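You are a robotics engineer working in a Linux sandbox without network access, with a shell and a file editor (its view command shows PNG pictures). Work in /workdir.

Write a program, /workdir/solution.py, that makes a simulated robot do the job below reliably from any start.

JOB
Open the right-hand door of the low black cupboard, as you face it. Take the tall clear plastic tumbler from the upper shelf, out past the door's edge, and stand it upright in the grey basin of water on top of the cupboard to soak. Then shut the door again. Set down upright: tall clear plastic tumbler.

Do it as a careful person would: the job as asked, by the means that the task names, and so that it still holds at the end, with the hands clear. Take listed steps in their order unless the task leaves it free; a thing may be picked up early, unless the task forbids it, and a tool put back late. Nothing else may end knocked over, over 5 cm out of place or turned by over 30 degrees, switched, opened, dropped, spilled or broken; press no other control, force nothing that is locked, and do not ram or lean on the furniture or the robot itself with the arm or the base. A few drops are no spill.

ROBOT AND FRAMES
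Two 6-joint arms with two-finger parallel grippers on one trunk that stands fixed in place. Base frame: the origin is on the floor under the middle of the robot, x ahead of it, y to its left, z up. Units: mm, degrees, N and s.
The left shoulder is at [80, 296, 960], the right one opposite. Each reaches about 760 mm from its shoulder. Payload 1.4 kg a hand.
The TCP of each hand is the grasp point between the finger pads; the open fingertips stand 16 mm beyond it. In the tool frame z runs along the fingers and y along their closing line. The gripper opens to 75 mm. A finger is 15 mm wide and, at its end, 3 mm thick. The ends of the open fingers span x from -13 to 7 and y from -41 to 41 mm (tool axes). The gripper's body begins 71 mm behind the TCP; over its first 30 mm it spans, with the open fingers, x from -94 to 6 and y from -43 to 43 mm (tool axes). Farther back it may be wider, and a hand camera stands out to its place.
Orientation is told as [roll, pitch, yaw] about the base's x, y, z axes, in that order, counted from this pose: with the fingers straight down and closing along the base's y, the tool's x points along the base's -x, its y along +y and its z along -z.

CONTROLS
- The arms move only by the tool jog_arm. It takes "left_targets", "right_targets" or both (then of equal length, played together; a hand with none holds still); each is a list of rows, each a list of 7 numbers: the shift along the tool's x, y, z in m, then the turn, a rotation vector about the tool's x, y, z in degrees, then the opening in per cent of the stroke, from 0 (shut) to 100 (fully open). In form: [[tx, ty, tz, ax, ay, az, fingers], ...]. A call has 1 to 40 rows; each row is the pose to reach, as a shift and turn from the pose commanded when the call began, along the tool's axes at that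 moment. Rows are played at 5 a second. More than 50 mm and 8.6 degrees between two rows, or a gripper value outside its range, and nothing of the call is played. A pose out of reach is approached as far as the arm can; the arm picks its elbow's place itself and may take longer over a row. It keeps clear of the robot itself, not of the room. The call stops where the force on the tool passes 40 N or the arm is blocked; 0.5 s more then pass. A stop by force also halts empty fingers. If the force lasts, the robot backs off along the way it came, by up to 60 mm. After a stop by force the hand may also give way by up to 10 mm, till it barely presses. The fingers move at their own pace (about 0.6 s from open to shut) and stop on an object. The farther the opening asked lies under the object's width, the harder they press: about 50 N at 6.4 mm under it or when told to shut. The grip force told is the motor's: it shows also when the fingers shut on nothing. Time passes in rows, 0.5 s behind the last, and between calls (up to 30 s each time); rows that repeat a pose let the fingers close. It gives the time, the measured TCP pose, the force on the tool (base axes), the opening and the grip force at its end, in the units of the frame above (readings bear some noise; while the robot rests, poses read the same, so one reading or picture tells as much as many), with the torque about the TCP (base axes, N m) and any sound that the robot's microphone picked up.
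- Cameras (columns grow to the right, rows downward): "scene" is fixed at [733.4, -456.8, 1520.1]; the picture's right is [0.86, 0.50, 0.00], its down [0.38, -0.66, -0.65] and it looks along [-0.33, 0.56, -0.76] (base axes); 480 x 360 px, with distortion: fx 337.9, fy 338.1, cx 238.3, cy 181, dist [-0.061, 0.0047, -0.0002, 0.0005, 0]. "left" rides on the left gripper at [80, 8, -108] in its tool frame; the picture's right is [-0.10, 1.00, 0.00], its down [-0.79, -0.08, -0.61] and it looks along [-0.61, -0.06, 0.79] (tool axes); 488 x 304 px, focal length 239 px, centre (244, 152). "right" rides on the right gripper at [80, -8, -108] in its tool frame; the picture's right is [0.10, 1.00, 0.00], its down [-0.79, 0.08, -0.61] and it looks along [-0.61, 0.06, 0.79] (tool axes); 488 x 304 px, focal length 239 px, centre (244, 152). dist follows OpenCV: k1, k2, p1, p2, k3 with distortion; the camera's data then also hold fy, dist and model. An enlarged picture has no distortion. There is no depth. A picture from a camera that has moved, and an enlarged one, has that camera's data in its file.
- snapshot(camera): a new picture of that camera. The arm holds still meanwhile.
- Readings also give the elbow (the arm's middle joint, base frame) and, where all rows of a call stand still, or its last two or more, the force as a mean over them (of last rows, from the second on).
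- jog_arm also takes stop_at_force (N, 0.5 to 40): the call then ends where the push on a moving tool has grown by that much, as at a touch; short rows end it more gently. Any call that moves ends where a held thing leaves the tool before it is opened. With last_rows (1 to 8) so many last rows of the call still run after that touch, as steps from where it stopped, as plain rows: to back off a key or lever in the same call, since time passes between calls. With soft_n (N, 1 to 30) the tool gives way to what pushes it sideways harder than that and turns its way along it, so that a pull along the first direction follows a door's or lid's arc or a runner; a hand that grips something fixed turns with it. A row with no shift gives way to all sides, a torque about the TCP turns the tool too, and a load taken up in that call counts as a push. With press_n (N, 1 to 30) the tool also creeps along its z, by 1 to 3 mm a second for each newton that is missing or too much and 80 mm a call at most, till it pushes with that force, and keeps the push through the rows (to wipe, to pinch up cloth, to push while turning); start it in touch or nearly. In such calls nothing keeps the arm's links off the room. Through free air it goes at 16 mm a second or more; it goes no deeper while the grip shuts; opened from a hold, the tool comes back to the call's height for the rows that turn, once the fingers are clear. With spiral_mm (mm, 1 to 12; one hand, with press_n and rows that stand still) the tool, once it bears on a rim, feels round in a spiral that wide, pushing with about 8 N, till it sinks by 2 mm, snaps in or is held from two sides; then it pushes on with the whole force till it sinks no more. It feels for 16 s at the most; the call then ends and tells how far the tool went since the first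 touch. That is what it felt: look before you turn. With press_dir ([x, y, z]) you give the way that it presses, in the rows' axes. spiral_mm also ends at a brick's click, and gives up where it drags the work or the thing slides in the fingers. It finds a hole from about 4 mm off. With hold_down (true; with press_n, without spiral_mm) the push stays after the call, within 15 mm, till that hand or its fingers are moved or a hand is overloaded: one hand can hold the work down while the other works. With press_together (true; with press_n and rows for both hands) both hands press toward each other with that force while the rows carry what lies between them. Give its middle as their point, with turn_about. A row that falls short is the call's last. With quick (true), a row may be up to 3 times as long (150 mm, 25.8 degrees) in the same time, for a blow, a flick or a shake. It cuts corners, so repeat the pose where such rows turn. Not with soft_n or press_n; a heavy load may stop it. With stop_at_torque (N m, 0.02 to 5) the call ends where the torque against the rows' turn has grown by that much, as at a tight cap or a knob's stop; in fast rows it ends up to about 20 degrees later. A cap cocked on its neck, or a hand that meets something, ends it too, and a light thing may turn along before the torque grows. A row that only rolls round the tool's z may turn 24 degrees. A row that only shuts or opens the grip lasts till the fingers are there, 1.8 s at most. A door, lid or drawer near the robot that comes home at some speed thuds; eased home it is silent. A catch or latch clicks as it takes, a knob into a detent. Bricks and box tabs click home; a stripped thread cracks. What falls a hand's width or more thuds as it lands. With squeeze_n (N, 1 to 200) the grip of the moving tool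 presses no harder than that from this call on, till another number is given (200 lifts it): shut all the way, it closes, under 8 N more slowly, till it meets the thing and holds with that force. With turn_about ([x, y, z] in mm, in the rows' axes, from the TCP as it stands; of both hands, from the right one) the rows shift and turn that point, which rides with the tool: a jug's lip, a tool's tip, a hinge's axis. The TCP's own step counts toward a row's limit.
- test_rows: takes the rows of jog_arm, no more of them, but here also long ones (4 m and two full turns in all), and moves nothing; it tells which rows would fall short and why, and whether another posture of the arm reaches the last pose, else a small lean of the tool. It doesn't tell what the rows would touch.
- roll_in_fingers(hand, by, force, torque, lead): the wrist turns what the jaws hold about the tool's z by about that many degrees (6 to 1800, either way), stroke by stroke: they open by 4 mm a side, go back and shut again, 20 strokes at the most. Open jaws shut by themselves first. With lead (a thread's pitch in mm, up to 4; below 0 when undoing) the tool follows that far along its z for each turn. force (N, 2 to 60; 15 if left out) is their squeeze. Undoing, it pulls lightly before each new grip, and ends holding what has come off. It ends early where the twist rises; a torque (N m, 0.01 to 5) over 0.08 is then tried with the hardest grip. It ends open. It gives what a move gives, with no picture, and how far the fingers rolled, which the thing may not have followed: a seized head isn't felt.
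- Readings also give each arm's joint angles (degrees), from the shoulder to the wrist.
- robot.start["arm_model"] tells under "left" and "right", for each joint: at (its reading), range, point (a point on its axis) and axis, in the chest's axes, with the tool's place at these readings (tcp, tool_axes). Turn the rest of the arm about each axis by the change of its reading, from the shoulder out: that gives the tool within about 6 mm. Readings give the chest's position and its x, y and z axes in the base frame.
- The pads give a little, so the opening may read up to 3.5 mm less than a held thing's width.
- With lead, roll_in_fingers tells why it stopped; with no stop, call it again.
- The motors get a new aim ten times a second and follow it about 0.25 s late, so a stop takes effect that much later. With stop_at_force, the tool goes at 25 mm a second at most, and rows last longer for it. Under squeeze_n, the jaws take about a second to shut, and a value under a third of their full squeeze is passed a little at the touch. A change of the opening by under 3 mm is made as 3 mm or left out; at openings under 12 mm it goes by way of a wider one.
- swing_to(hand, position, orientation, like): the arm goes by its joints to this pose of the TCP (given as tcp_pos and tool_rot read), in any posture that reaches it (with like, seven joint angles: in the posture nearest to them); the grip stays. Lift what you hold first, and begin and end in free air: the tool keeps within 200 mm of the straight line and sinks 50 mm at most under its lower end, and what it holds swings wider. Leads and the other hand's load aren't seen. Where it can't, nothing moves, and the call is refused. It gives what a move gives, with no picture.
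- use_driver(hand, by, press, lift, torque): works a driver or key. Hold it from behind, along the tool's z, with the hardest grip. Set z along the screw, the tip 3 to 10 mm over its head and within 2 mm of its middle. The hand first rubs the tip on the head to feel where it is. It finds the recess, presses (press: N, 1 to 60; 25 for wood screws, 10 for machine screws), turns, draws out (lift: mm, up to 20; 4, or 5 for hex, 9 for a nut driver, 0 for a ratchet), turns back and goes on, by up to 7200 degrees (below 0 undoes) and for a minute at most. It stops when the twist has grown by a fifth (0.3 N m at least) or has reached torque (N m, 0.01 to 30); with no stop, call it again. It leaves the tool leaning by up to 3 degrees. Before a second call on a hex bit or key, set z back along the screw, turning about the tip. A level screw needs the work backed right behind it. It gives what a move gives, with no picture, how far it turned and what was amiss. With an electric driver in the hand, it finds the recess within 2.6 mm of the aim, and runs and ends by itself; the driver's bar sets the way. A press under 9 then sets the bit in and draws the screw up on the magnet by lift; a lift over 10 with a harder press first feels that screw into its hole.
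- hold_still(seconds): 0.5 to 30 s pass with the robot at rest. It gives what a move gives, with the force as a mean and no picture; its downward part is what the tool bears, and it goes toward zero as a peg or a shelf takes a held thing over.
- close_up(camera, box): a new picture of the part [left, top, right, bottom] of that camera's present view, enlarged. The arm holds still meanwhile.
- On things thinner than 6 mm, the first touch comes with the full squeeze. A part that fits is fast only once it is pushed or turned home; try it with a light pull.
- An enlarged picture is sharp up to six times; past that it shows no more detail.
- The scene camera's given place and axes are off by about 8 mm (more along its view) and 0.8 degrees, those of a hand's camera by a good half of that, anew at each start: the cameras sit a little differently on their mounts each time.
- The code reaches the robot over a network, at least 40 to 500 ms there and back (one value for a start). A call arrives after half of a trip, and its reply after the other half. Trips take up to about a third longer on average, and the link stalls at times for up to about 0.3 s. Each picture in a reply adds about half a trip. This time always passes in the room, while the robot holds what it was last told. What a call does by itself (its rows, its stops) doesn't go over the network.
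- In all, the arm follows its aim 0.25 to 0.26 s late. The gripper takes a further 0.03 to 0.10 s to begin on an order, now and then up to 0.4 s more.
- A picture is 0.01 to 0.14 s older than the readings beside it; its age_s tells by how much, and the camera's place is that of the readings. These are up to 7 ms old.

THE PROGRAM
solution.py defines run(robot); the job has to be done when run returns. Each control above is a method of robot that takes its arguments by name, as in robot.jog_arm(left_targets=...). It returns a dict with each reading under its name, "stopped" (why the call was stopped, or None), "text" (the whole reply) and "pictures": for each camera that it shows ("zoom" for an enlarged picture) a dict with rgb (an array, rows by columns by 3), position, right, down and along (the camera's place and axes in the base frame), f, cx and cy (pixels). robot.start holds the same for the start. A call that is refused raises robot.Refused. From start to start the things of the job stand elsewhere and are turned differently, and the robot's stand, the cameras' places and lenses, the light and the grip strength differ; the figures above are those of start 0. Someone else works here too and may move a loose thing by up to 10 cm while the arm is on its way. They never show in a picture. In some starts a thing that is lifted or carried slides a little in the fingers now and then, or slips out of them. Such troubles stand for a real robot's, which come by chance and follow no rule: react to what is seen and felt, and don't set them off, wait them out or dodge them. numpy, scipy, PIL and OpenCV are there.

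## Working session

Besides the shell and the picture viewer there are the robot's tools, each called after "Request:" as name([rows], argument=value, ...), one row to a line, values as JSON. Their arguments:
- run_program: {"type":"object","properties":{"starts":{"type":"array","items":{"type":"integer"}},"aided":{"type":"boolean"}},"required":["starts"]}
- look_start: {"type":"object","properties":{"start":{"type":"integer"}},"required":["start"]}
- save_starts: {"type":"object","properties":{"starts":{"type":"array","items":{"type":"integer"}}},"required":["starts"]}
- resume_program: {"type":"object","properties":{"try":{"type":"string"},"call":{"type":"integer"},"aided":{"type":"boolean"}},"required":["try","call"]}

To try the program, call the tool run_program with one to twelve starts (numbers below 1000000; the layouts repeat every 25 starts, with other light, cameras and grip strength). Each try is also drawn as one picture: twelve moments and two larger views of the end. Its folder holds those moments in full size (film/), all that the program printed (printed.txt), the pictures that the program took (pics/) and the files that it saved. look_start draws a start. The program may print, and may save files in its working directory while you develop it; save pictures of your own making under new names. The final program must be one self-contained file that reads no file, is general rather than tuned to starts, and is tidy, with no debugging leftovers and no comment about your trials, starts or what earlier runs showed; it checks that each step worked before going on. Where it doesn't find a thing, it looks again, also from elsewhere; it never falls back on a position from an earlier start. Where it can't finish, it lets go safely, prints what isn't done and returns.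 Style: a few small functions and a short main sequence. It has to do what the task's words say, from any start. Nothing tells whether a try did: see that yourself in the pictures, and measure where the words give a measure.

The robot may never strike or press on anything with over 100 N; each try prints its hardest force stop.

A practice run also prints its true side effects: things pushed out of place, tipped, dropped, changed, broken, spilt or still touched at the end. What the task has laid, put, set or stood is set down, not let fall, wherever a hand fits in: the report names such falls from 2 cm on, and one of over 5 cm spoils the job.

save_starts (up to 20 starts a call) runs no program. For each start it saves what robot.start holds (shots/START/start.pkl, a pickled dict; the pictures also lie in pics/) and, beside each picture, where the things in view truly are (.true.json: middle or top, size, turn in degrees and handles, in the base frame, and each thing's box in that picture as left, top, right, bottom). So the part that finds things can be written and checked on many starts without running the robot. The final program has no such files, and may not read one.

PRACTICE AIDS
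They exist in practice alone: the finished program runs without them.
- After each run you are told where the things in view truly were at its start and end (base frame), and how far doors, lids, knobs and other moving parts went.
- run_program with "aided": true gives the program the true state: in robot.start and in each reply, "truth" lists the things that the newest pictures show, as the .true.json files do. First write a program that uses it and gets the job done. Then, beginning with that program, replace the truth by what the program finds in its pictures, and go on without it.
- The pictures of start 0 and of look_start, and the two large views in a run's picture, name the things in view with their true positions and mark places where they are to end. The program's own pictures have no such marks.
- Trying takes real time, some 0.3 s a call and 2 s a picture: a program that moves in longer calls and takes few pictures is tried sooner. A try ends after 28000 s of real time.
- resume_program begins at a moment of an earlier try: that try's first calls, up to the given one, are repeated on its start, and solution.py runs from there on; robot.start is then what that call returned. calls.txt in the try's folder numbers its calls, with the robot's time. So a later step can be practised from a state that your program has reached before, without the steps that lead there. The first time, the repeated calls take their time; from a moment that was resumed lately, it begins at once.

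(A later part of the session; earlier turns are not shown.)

```bash
cd /workdir; wc dev/main.py; cat dev/main.py
```

```text
  628  3707 29257 dev/main.py
"""Open the cupboard's right door, stand the tumbler from its upper shelf in the basin on top, shut the door.

The right hand works the door and holds it meanwhile; the left hand carries the tumbler. Each thing is found
by fitting its outline to a picture of the hand's camera. Units are mm and degrees.
"""
import itertools
from contextlib import contextmanager, suppress

import cv2
import numpy as np
from scipy.spatial.transform import Rotation as Rot

UP = np.array([0, 0, 1.])
FINGERS_DOWN = np.diag([-1., 1, -1])
RNG = np.random.default_rng(0)

# The cupboard in its own axes: x inwards and y to the left, from the floor under the right door's hinge.
HANDLE = np.array([-38, 352, 680.])
SHELF_Z, TOP_Z = 449, 800
PANELS = np.array([[[0, 399, 80], [18, 800, 800]],       # left door
                   [[-45, 438, 585], [0, 452, 757]],     # its handle
                   [[18, 0, 780], [420, 800, 800]],      # top
                   [[75, 370, 800], [270, 575, 1000]],   # carton on the top
                   [[25, 0, 431], [420, 800, 449]],      # shelf
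                   [[-400, -18, 0], [420, 18, 800]]])    # right side and open door
GRIP_Z, LIFT = 100, 28                                   # over the tumbler's foot; off the shelf
BASIN_FLOOR, BASIN_RIM = 4, 57
PARKED = np.array([330, 250, 1120.])                     # the left hand, clear of the door and the right arm


class Trouble(Exception):
    """A step could not be done."""


@contextmanager
def attempt(task):
    try:
        yield
    except Trouble as why:
        print(f"Not done: {task} ({why})")


# ---------------------------------------------------------------- geometry

def unit(heading):
    return np.array([np.cos(np.radians(heading)), np.sin(np.radians(heading)), 0])


def bearing(vector):
    return np.degrees(np.arctan2(vector[1], vector[0]))


def turn(x=0, y=0, z=0):
    return Rot.from_rotvec([x, y, z], degrees=True).as_matrix()


def aim(heading, pitch):
    """The tool's axes with the fingers along the heading, pitched down, and closing level."""
    return turn(z=heading) @ turn(y=pitch - 90) @ FINGERS_DOWN


class Cupboard:
    """Where the cupboard stands: the shut right door's handle, and the heading into its front."""

    def __init__(self, handle, yaw):
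        self.handle, self.yaw = np.r_[handle[:2], HANDLE[2]], yaw

    def at(self, point, door_angle=0):
        hinge = self.handle - turn(z=self.yaw) @ HANDLE
        return hinge + turn(z=self.yaw + door_angle) @ point

    def local(self, points):
        return (points - self.handle) @ turn(z=self.yaw) + HANDLE

    def door_angle(self, handle):
        return bearing(turn(z=-bearing(HANDLE)) @ self.local(handle))

    def clearance(self, points, radii):
        points = self.local(points)
        outside = np.maximum(PANELS[:, :1] - points, points - PANELS[:, 1:])
        return (np.linalg.norm(outside.clip(0), axis=2) + outside.max(2).clip(None, 0) - radii).min()


# ---------------------------------------------------------------- seeing

EDGE, BRIGHT, DARK, TINT = range(4)      # a step that is bright on its left; a bright line; a dark line; a step in blueness
BINS = 16


def stroke(kind, corners, count):
    """Points along a polyline, as rows of place, direction and kind."""
    corners = np.array(corners, float)
    length = np.r_[0, np.cumsum(np.linalg.norm(np.diff(corners, axis=0), axis=1))]
    marks = (np.arange(count) + .5) / count * length[-1]
    here, ahead = (np.stack([np.interp(m, length, c) for c in corners.T], 1) for m in (marks, marks + .01))
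    return np.c_[here, ahead - here, np.full(count, kind)]


def ring(kind, radius, z, count, arc=(0, 360)):
    return stroke(kind, [radius * unit(a) + z * UP for a in np.linspace(*arc, 200)], count)


def both_sides(kind, corners, count):
    """A stroke and its mirror image in y."""
    return np.vstack([stroke(kind, corners, count), stroke(kind, np.multiply(corners, [1, -1, 1])[::-1], count)])


BAR = np.vstack([both_sides(EDGE, [(0, 5, 757), (0, 5, 589)], 14),
                 stroke(EDGE, [(0, 3, 589), (0, -3, 589)], 4), stroke(EDGE, [(0, -3, 757), (0, 3, 757)], 4),
                 stroke(DARK, [(14, 0, 606), (34, 0, 606)], 3), stroke(DARK, [(14, 0, 733), (34, 0, 733)], 3)])
DOORS = np.vstack([BAR, BAR + [0, 94, 0, 0, 0, 0, 0], stroke(DARK, [(38, 46, 500), (38, 46, 790)], 14),
                   stroke(EDGE, [(38, 400, 796), (38, -340, 796)], 24)])
TUMBLER = np.vstack([ring(BRIGHT, 27, 137.5, 32), ring(BRIGHT, 24.5, 5.5, 16), ring(BRIGHT, 22, 1, 10, (100, 260)),
                     both_sides(BRIGHT, [(-3, 26.5, 138), (-3, 25, 6)], 14),
                     both_sides(EDGE, [(-3, 28.8, 138), (-3, 26.6, 6)], 10)])
FAR_TUMBLER = np.vstack([TUMBLER, both_sides(TINT, [(-3, 27, 132), (-3, 25, 6)], 14), ring(TINT, 24, 3, 12, (100, 260))])
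BASIN = np.vstack([ring(EDGE, 84, 56, 48), ring(BRIGHT, 79, 54, 32), ring(EDGE, 62, 0, 10, (110, 250)),
                   both_sides(EDGE, [(-15, 82.5, 50), (-10, 65.5, 5)], 6)])
FINGERTIPS = np.vstack([both_sides(EDGE, [(7, 40, 12), (7, 43.5, -8), (7, 51.5, -30)], 16),
                        both_sides(EDGE, [(-38, 37.5, -30), (-22, 37.5, -8), (-6, 37.5, 15)], 16),
                        both_sides(EDGE, [(6, 37.5, 16), (6, 40, 16)], 3)])


def line_maps(rgb):
    """How strongly each kind of line shows in each direction at each pixel, from 0 to 1."""
    grey = cv2.GaussianBlur(np.log(rgb @ np.float32([.15, .25, .6]) + 15), (0, 0), .8)
    blue = cv2.GaussianBlur(np.log(rgb + np.float32(15)) @ np.float32([-1, -1, 2]), (0, 0), 1.5)

    def at(image, offset):
        return cv2.warpAffine(image, np.c_[np.eye(2), -offset], grey.shape[::-1], borderMode=cv2.BORDER_REPLICATE)

    maps = np.zeros((4, BINS) + grey.shape, np.float32)
    for k in range(BINS):
        along, across = unit(360 * k / BINS)[:2], unit(360 * k / BINS - 90)[:2]
        sides = at(grey, 3.5 * across), at(grey, -3.5 * across)
        kinds = (at(grey, across) - at(grey, -across), grey - np.maximum(*sides), np.minimum(*sides) - grey,
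                 at(blue, 3 * across) - at(blue, -3 * across))
        maps[:, k] = [np.minimum(at(m, 2 * along), at(m, -2 * along)).clip(0) for m in kinds]
    return maps / (maps + .04)


def widen(maps, pixels):
    box = np.ones((2 * pixels + 1,) * 2)
    return np.array([[cv2.blur(cv2.dilate(m, box), (pixels + 1,) * 2) for m in kind] for kind in maps])


def project(view, model, poses, facing):
    """Column, row and direction in the picture of each of the model's points, for each pose.

    A pose is x, y, z and yaw of the thing, then the tool's true tilt about x and y against its reading.
    A round thing is modelled as seen from -x, and is turned to face the camera.
    """
    yaw = bearing((poses[:, :3] - view["eye"]).T) if facing else poses[:, 3]
    to_camera = view["axes"] @ Rot.from_rotvec(-poses[:, 4:] @ np.eye(3)[:2], degrees=True).as_matrix()
    axes = (to_camera @ Rot.from_rotvec(np.outer(yaw, UP), degrees=True).as_matrix()).astype(np.float32)
    origin = to_camera @ (poses[:, :3] - view["tcp"])[..., None] + (view["axes"] @ (view["tcp"] - view["eye"]))[:, None]
    x, y, z = (axes @ np.float32(model[:, :3].T) + np.float32(origin)).swapaxes(0, 1)
    dx, dy, dz = (axes @ np.float32(model[:, 3:6].T)).swapaxes(0, 1)
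    z = z.clip(1)
    return view["cx"] + view["f"] * x / z, view["cy"] + view["f"] * y / z, np.arctan2(dy * z - y * dz, dx * z - x * dz)


def evidence(view, maps, model, poses, facing):
    """What the picture shows at each of the model's points; NaN outside the picture."""
    column, row, direction = project(view, model, poses, facing)
    column, row, k = (np.rint(v).astype(int) for v in (column, row, direction * BINS / (2 * np.pi)))
    inside = (column >= 0) & (column < maps.shape[3]) & (row >= 0) & (row < maps.shape[2])
    return np.where(inside, maps[model[:, 6].astype(int), k % BINS, row * inside, column * inside], np.nan)


def fit(view, model, guess, spread, facing=True):
    """The best pose within the spread (along the guess's own axes), and how well it fits, from 0 to 1.

    Groups of trial poses start at different depths and evolve apart, on ever sharper maps.
    """
    scale = np.diag(np.array(spread, float))
    scale[:3, :3] = scale[:3, :3] @ turn(z=guess[3]).T

    def score(offsets):
        shown = evidence(view, maps, model, guess + offsets.reshape(-1, 6) @ scale, facing)
        mean = np.nan_to_num(shown, nan=.2).mean(1).reshape(offsets.shape[:2])
        return mean - .02 * (offsets ** 2).sum(2) - (np.abs(offsets).max(2) > 1.1)

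    sharp, group = line_maps(view["rgb"]), np.arange(8)[:, None]
    crowd = RNG.uniform(-1, 1, (8, 4000, 6))
    crowd[..., 0] = (crowd[..., 0] + 2 * group + 1) / 8 - 1
    for pixels, size, rounds in ((5, 300, 5), (2, 150, 10), (1, 80, 10), (0, 50, 70)):
        maps = widen(sharp, pixels)
        crowd = np.hstack([crowd[:, :size], crowd + RNG.normal(0, .04, crowd.shape)])
        crowd = crowd[group, np.argsort(-score(crowd))[:, :size]]
        scores = score(crowd)
        for _ in range(rounds):
            good = crowd[group, np.argsort(-scores)[:, RNG.integers(size // 5, size=size)]]
            one, other = crowd[group, RNG.integers(size, size=(2, 8, size))]
            trial = crowd + (good - crowd) * RNG.random((8, size, 1)) + (one - other) * RNG.uniform(0, .8, (8, size, 1))
            new = score(trial)
            crowd[new > scores], scores = trial[new > scores], np.maximum(new, scores)
    pose = guess + crowd.reshape(-1, 6)[scores.argmax()] @ scale
    shown = evidence(view, sharp, model, pose[None], facing)
    return pose, np.nansum(shown) / max(np.isfinite(shown).sum(), len(model) / 2)


def turned(view, rot):
    """The same picture, as if all had been turned about the TCP."""
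    return {**view, "eye": view["tcp"] + rot @ (view["eye"] - view["tcp"]), "axes": view["axes"] @ rot.T}


# ---------------------------------------------------------------- moving

class Hand:
    """One arm: its readings (pos, rot, width), the pose last commanded (goal) and its camera."""

    def __init__(self, robot, side):
        self.robot, self.side = robot, side
        self.shoulder = np.add(robot.start["chest position"], [*robot.start["arm_model"][side]["point"][0][:2], 0])
        self.opening, self.mount_error, self.heard = 100, np.zeros(3), ""
        self.read(robot.start)
        self.goal = self.pos, self.rot

    def read(self, reply):
        self.pos = np.array(reply[f"{self.side}_tcp_pos"], float)
        self.rot = Rot.from_euler("xyz", reply[f"{self.side}_tool_rot"], degrees=True).as_matrix() @ FINGERS_DOWN
        self.width = reply[f"{self.side}_gripper_width"]
        self.heard += str(reply.get("heard", ""))

    def command(self, goal, control, **arguments):
        lag = self.lag()
        try:
            reply = control(**arguments)
        except self.robot.Refused as why:
            raise Trouble(f"a move of the {self.side} hand was refused: {why}")
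        self.read(reply)
        self.goal = (self.pos + lag, self.rot) if "out of reach" in reply["text"] else goal
        if reply["stopped"]:
            self.goal = self.pos, self.rot
            raise Trouble(f"the {self.side} hand was stopped: {reply['stopped']}")

    def swing(self, pos, rot):
        angles = Rot.from_matrix(rot @ FINGERS_DOWN).as_euler("xyz", degrees=True)
        self.command((np.float64(pos), rot), self.robot.swing_to, hand=self.side, position=np.float64(pos).tolist(),
                     orientation=angles.tolist())

    def move(self, *poses, step=30, **options):
        """Go through the poses in straight lines."""
        way = []
        for (start, before), (end, after) in zip((self.goal,) + poses, poses):
            twist = Rot.from_matrix(before.T @ after).as_rotvec(degrees=True)
            count = int(max(np.linalg.norm(end - start) / step, np.linalg.norm(twist) / 5)) + 1
            way += [(start + (end - start) * f, before @ turn(*twist * f)) for f in np.arange(1, count + 1) / count]
        for first in range(0, len(way), 40):
            (origin, axes), part = self.goal, way[first:first + 40]
            rows = [[*(pos - origin) @ axes / 1000, *Rot.from_matrix(axes.T @ rot).as_rotvec(degrees=True), self.opening]
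                    for pos, rot in part]
            self.command(part[-1], self.robot.jog_arm, **{f"{self.side}_targets": np.array(rows).tolist()}, **options)

    def lag(self):
        """How far the soft joints now stay behind their command."""
        return (self.goal[0] - self.pos).clip(-20, 20)

    def reach(self, pos, rot, **options):
        self.move((pos + self.lag(), rot), **options)

    def shift(self, vector, **options):
        self.move((self.goal[0] + vector, self.goal[1]), **options)

    def grip(self, opening, **options):
        self.opening = opening
        self.move(self.goal, **options)

    def look(self):
        picture = self.robot.snapshot(camera=self.side)["pictures"][self.side]
        return {**picture, "tcp": self.pos, "eye": picture["position"] + self.rot @ self.mount_error,
                "axes": np.array([picture["right"], picture["down"], picture["along"]])}

    def calibrate(self):
        """Learn how the camera sits on its mount from where it sees the open fingertips."""
        pose, quality = fit(turned(self.look(), self.rot.T), FINGERTIPS, [*self.pos, 0, 0, 0], [12, 12, 12, 1, 1, 1], False)
        if quality > .5:
            self.mount_error = self.mount_error + self.pos - pose[:3]

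    def posture(self, pos, rot):
        """The degrees left to the nearest joint limit at this pose, and points along the forearm and the wrist's motor."""
        wrist = pos + rot @ [-44, 0, -166]
        out, side = (unit(bearing(wrist - self.shoulder) + a) for a in (0, 90))

        def ray(tilt):
            return np.sin(tilt) * out + np.cos(tilt) * UP

        root = self.shoulder + 20 * out
        link = np.arctan2(rot[:, 2] @ out, rot[2, 2]) % (2 * np.pi)
        fore = wrist - 74 * ray(link)
        span = np.linalg.norm(fore - root)
        bend = np.arccos(np.clip((span ** 2 - 264 ** 2 - 252 ** 2) / (2 * 264 * 252), -1, 1))
        upper = np.arctan2((fore - root) @ out, (fore - root)[2]) - np.arctan2(252 * np.sin(bend), 264 + 252 * np.cos(bend))
        joints = np.degrees([upper, bend + .24, link - upper - bend - .24, np.arcsin(rot[:, 2] @ side),
                             np.arctan2(-rot[:, 0] @ side, rot[:, 1] @ side)])
        room = min(*[118, 175, 88, 88, 118] - np.abs(joints), (516 - span) / 2)
        return room, np.vstack([np.linspace(fore - 245 * ray(upper + bend + .24), fore, 12),
                                np.linspace(wrist, wrist + 80 * ray(link - np.pi / 2), 3)])

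    def pose(self, pos, heading, pitch):
        """The pose at this place and pitch that is nearest to the heading and leaves the joints some room."""
        def merit(h):
            return min(self.posture(pos, aim(h, pitch))[0], 8) - .02 * abs(h - heading)
        return pos, aim(max(heading + np.arange(-90, 46, 3), key=merit), pitch)

    def drawn_in(self, pos, rot):
        """This pose, or one as little short of it as keeps the elbow bent."""
        places = [pos - back * unit(bearing(pos - self.shoulder)) for back in range(0, 60, 2)]
        return next((place for place in places if self.posture(place, rot)[0] > 4), pos), rot

    def body(self, pos, rot):
        """Points and radii that stand for the forearm, wrist, camera and open fingers."""
        fingers = [np.linspace([0, 40 * s, 16], [x, 61 * s, -62], 14) for s in (1, -1) for x in (7, -25, -60, -90)]
        points = np.vstack([self.posture(pos, rot)[1], pos + np.vstack([[-44, 0, -120], [87, 8, -117], *fingers]) @ rot.T])
        return points, np.pad([57] * 12 + [38] * 4 + [25], (0, len(points) - 17))


# ---------------------------------------------------------------- the door

def find_cupboard(hand):
    for pos, heading in (((330, -70, 920), 65), ((300, -130, 960), 50), ((280, -200, 960), 20), ((280, -200, 960), -20)):
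        hand.swing(pos, aim(heading, 47))
        ahead = pos + 330 * unit(heading)
        pose, quality = fit(hand.look(), DOORS, [*ahead[:2], 0, bearing(ahead), 0, 0], [220, 250, 15, 40, 8, 8], False)
        if quality > .42:
            return Cupboard(pose, pose[3])
    raise Trouble("the cupboard's doors were not seen")


def on_handle(hand, cupboard, angle, back=0, rise=0, dip=0):
    """The hand's pose on the handle, or that far before it. The bar turns in the fingers as the door swings."""
    pos = cupboard.at(HANDLE, angle)
    heading = bearing(pos - hand.shoulder) + np.interp(angle, [0, 30, 60, 90], [4, 36, 56, 72]) + dip / 2
    heading += max(0, cupboard.yaw + angle - 45 - heading) / 2
    return pos - back * unit(heading) + rise * UP, aim(heading, np.interp(angle, [0, 40, 90], [20, 24, 26]) + dip)


def holds_handle(hand):
    return 7 < hand.width < 18


def grip_handle(hand, cupboard):
    """Close in on the shut door's handle, looking on the way, and take it; the cupboard's place is refined."""
    hand.opening = 100
    for back, rise, dip in ((150, 60, 15), (80, 10, 6)):
        hand.reach(*on_handle(hand, cupboard, 0, back, rise, dip))
        if back > 100:
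            hand.calibrate()
        pose, quality = fit(hand.look(), DOORS, [*cupboard.handle[:2], 0, cupboard.yaw, 0, 0], [45, 45, 20, 8, 9, 9], False)
        if quality < .35:
            return False
        cupboard.handle[:2], cupboard.yaw = pose[:2], (cupboard.yaw + pose[3]) / 2
    hand.opening = 60
    for back, opening in ((35, 60), (0, 30), (-7, 0)):
        hand.reach(*on_handle(hand, cupboard, 0, back), step=12)
        hand.grip(opening, squeeze_n=30)
    cupboard.handle[:2] = hand.pos[:2]
    return holds_handle(hand)


def leave_handle(hand):
    hand.grip(45)
    hand.shift(-100 * unit(bearing(hand.rot[:, 2])) + 15 * UP, step=15)


def take_handle(hand):
    for _ in range(3):
        cupboard = find_cupboard(hand)
        with suppress(Trouble):
            if grip_handle(hand, cupboard):
                return cupboard
        leave_handle(hand)
    raise Trouble("the door's handle could not be gripped")


def pull_door(hand, cupboard):
    """Pull the door round in stages; the way that the handle really takes tells where the hinge is."""
    seen_yaw, track = cupboard.yaw, []

    def misfit(yaw):
        hinge = Cupboard(cupboard.handle, yaw).at([0, 0, 0])
        radii = np.linalg.norm((track - hinge)[:, :2], axis=1)
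        return ((radii - np.hypot(*HANDLE[:2])) ** 2).sum() / 3 ** 2 + (yaw - seen_yaw) ** 2 / 2 ** 2

    for angles in (range(1, 7), *np.arange(9, 91, 3).reshape(-1, 4)):
        with suppress(Trouble):
            hand.move(*(on_handle(hand, cupboard, angle) for angle in angles))
        if not holds_handle(hand):
            hand.grip(45)
            hand.shift(30 * unit(bearing(hand.rot[:, 2])), step=10)
            hand.grip(0)
        if not holds_handle(hand) or cupboard.door_angle(hand.pos) < angles[0] - 6:
            raise Trouble("the door could not be pulled open")
        track.append(hand.pos)
        cupboard.yaw = min(seen_yaw + np.arange(-10, 10, .1), key=misfit)


def shut_door(hand, cupboard):
    """Push the door round with the fingers loose about its handle, and ease it home until the catch clicks."""
    hand.grip(24)
    hand.heard = ""
    for _ in range(3):
        with suppress(Trouble):
            hand.move(*(on_handle(hand, cupboard, a, -8) for a in np.arange(cupboard.door_angle(hand.pos), 10, -2)))
    angle = cupboard.door_angle(hand.pos)
    while "click" not in hand.heard:
        angle -= .7
        if angle < -4:
            raise Trouble("the catch was not heard")
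        hand.move(hand.drawn_in(*on_handle(hand, cupboard, angle)), stop_at_force=25)


# ---------------------------------------------------------------- the tumbler

def in_front(hand, cupboard, z, pitch, left=230, heading=0):
    """A pose in the free air before the open door's gap."""
    return hand.pose(cupboard.at([-130, left, z]), cupboard.yaw + heading, pitch)


def find_basin(hand, cupboard):
    """Look over the cupboard's top. The basin is kept to the left in the picture, clear of what the hand holds."""
    for left, heading in ((200, -50), (120, -50), (230, -20), (230, -70)):
        hand.move(hand.pose(cupboard.at([-60, left, 980]), cupboard.yaw + heading, 50))
        pose, quality = fit(hand.look(), BASIN, [*cupboard.at([210, 250, TOP_Z]), cupboard.yaw, 0, 0], [170, 220, 15, 0, 7, 7])
        if quality > .45:
            return pose
    raise Trouble("the basin was not seen")


def find_tumbler(hand, cupboard):
    """Look into the cupboard from one place after another; gives the best sighting."""
    sightings = []
    for left, heading in ((230, 0), (200, 20), (190, -10)):
        hand.move(in_front(hand, cupboard, 610, 42, left, heading))
        if not sightings:
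            hand.calibrate()
        middle = cupboard.at([140, 220, SHELF_Z])
        sightings.append(fit(hand.look(), FAR_TUMBLER, [*middle, cupboard.yaw, 0, 0], [115, 170, 15, 0, 7, 7]))
        if sightings[-1][1] > .45:
            break
    pose, quality = max(sightings, key=lambda sighting: sighting[1])
    if quality < .28:
        raise Trouble("no tumbler was seen standing on the shelf")
    return pose


def short_of(hand, tumbler, grip, back):
    """The hand's pose that far before a grip, which is given as heading, pitch and sidestep."""
    heading, pitch, sidestep = grip
    pos = tumbler[:3] + GRIP_Z * UP + turn(z=heading) @ [-back, -sidestep, 0]
    if back > 100:
        return hand.pose(pos + 15 * UP, heading, pitch + 12)
    return hand.pose(pos, heading, pitch) if back > 50 else (pos, aim(heading, pitch))


def plan_stand(hand, cupboard, floor, pitch):
    """How much room the arm has when it stands the tumbler there at the best heading, and that heading."""
    def margin(heading):
        pos, rot = floor + GRIP_Z * UP, aim(heading, pitch)
        return min(30, 5 * hand.posture(pos + (BASIN_RIM + 20) * UP, rot)[0], cupboard.clearance(*hand.body(pos, rot)))
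    return max((margin(cupboard.yaw + a) - .02 * abs(a), cupboard.yaw + a) for a in range(-90, 46, 3))


def basin_floor(hand, basin):
    """Where the tumbler is to stand: a little short of the basin's middle."""
    return basin[:3] + BASIN_FLOOR * UP - 10 * unit(bearing(basin[:3] - hand.shoulder))


def plan_grip(hand, cupboard, tumbler, basin):
    """The grip that keeps clearest of the cupboard and of the joints' limits, and also reaches the basin."""
    spare = {pitch: plan_stand(hand, cupboard, basin_floor(hand, basin), pitch + 2)[0] for pitch in range(12, 33, 4)}

    def merit(grip):
        heading, pitch, sidestep = grip
        way = [short_of(hand, tumbler, grip, back) for back in (125, 75, 45, 4)]
        way.append((way[-1][0] + LIFT * UP, way[-1][1]))
        margins = [min(2 * hand.posture(*pose)[0] + 4, cupboard.clearance(*hand.body(*pose))) for pose in way]
        return min(20, spare[pitch], *margins) - .03 * abs(heading - cupboard.yaw) - .1 * abs(pitch - 20) - .4 * sidestep

    best = max(itertools.product(cupboard.yaw + np.arange(-60, 52, 3), spare, (0, 5)), key=merit)
    if merit(best) < -15:
        raise Trouble("the tumbler or the basin is out of reach")
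    return best


def close_in(hand, tumbler, grip, way_out):
    """Step the open fingers round the tumbler, looking after each step, while it stays where it was taken to be.

    Gives whether they got there, and the last sighting (None if the tumbler is out of sight).
    """
    for back in (125, 75, 45, 25, 4):
        pos, rot = short_of(hand, tumbler, grip, back)
        if back > 50:
            level = turn(*-tumbler[4:])
        way_out.insert(0, hand.goal)
        hand.reach(pos, level @ rot, step=30 if back > 50 else 10)
        seen, quality = fit(hand.look(), TUMBLER, tumbler, [80, 100, 15, 0, 5, 5] if back > 50 else [30, 30, 12, 0, 3, 3])
        if quality < .4:
            return False, None
        if np.linalg.norm(seen[:2] - tumbler[:2]) > (30 if back > 100 else 18):
            return False, seen
        tumbler = seen
    return True, tumbler


def holds_tumbler(hand):
    return 45 < hand.width < 62


def lift_out(hand, way_out):
    """Grip, lift and go back the way that the hand came. True if the tumbler came along."""
    hand.grip(0, squeeze_n=20)
    if holds_tumbler(hand):
        hand.shift(LIFT * UP, step=10)
        way_out[:] = [(np.r_[pos[:2], max(pos[2], hand.goal[0][2])], rot) for pos, rot in [hand.goal] + way_out]
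        hand.move(*way_out[:-1], step=15)
    return holds_tumbler(hand)


def take_tumbler(hand, cupboard, basin):
    """Fetch the tumbler out in front of the cupboard; gives the pitch at which it is held upright, and the way out."""
    tumbler = None
    for _ in range(6):
        if tumbler is None:
            tumbler = find_tumbler(hand, cupboard)
        grip, way_out, arrived = plan_grip(hand, cupboard, tumbler, basin), [], True
        with suppress(Trouble):
            arrived, tumbler = close_in(hand, tumbler, grip, way_out)
            if arrived and lift_out(hand, way_out):
                return grip[1], way_out
        if arrived:
            tumbler = None
        hand.grip(100)
        hand.move(*way_out, step=15)
    raise Trouble("the tumbler could not be gripped")


def held_tumbler(hand, heading, pitch):
    """From a picture: the tool's axes that hold the tumbler upright at this heading, and the way from its foot to the TCP."""
    rot = aim(heading, pitch)
    guess = [*hand.pos - (GRIP_Z + 15) * UP, heading, 0, 0]
    pose, quality = fit(turned(hand.look(), rot @ hand.rot.T), TUMBLER, guess, [30, 12, 35, 0, 22, 22])
    if quality < .25:
        return rot, GRIP_Z * UP
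    return turn(*pose[4:]) @ rot, hand.pos - pose[:3]


def lower_until_it_stands(hand, stand, rot):
    """Lower the hand towards that place until it no longer follows its command. True if that is at the right height."""
    spot, heights = stand + hand.lag(), []
    for z in np.arange(hand.pos[2] - 20, stand[2] - 45, -5):
        hand.move(hand.drawn_in(np.r_[spot[:2], z], rot))
        heights.append(hand.pos[2])
        if len(heights) > 3 and heights[-4] - heights[-1] < 5 and heights[-1] - z > 12:
            hand.shift(10 * UP)
            return abs(heights[-1] - stand[2]) < 25
    return False


def stand_in_basin(hand, cupboard, pitch):
    hand.move(*(in_front(hand, cupboard, z, pitch) for z in (620, 750, 880, 1000)))
    for _ in range(3):
        basin = find_basin(hand, cupboard)
        floor, level = basin_floor(hand, basin), turn(*-basin[4:])
        _, heading = plan_stand(hand, cupboard, floor, pitch + 2)
        rot, stem = held_tumbler(hand, heading, pitch)
        over = floor + stem + (BASIN_RIM + 35) * UP
        before = hand.pose(over + 10 * UP - 150 * unit(cupboard.yaw), heading, pitch)
        hand.move(before)
        hand.move(hand.drawn_in(over + hand.lag(), level @ rot))
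        hover = hand.goal
        rot, stem = held_tumbler(hand, heading, pitch)
        if lower_until_it_stands(hand, floor + stem, level @ rot):
            hand.grip(100)
            hand.shift(-55 * unit(heading) + 65 * UP, step=12)
            hand.move(before)
            return basin
        hand.move(hover, step=15)
        hand.move(before)
    raise Trouble("the tumbler could not be set into the basin")


def check_standing(hand, cupboard, basin):
    hand.move(hand.pose(basin[:3] + 235 * UP - 215 * unit(cupboard.yaw - 20), cupboard.yaw - 20, 50))
    view = hand.look()
    basin, _ = fit(view, BASIN, basin, [30, 30, 15, 0, 5, 5])
    _, quality = fit(view, TUMBLER, basin + [0, 0, BASIN_FLOOR, 0, 0, 0], [38, 38, 8, 0, 3, 3])
    if quality < .22:
        raise Trouble("the tumbler was not seen standing in the basin")


def put_back(hand, cupboard, pitch, way_out):
    hand.move(*(in_front(hand, cupboard, z, pitch) for z in (1000, 880, 750, 620)), *way_out[-2::-1], step=15)
    hand.shift(-LIFT * UP, step=5)
    hand.grip(100)
    hand.move(*way_out, *(in_front(hand, cupboard, z, 42) for z in (740, 860, 1000)), step=15)


def soak_tumbler(hand, cupboard):
    basin = find_basin(hand, cupboard)
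    hand.move(*(in_front(hand, cupboard, z, 42) for z in (980, 860, 740)))
    pitch, way_out = take_tumbler(hand, cupboard, basin)
    try:
        basin = stand_in_basin(hand, cupboard, pitch)
    except Trouble:
        if holds_tumbler(hand):
            put_back(hand, cupboard, pitch, way_out)
        raise
    check_standing(hand, cupboard, basin)


def park(hand, cupboard):
    hand.move(*(in_front(hand, cupboard, z, 42) for z in np.arange(1000, hand.pos[2], -120)[::-1]), (PARKED, aim(10, 58)))


def run(robot):
    left, right = Hand(robot, "left"), Hand(robot, "right")
    with attempt("the job"):
        left.swing(PARKED, aim(10, 58))
        cupboard = take_handle(right)
        with attempt("standing the tumbler in the basin"):
            pull_door(right, cupboard)
            soak_tumbler(left, cupboard)
        with attempt("shutting the door"):
            park(left, cupboard)
            shut_door(right, cupboard)
        leave_handle(right)
```

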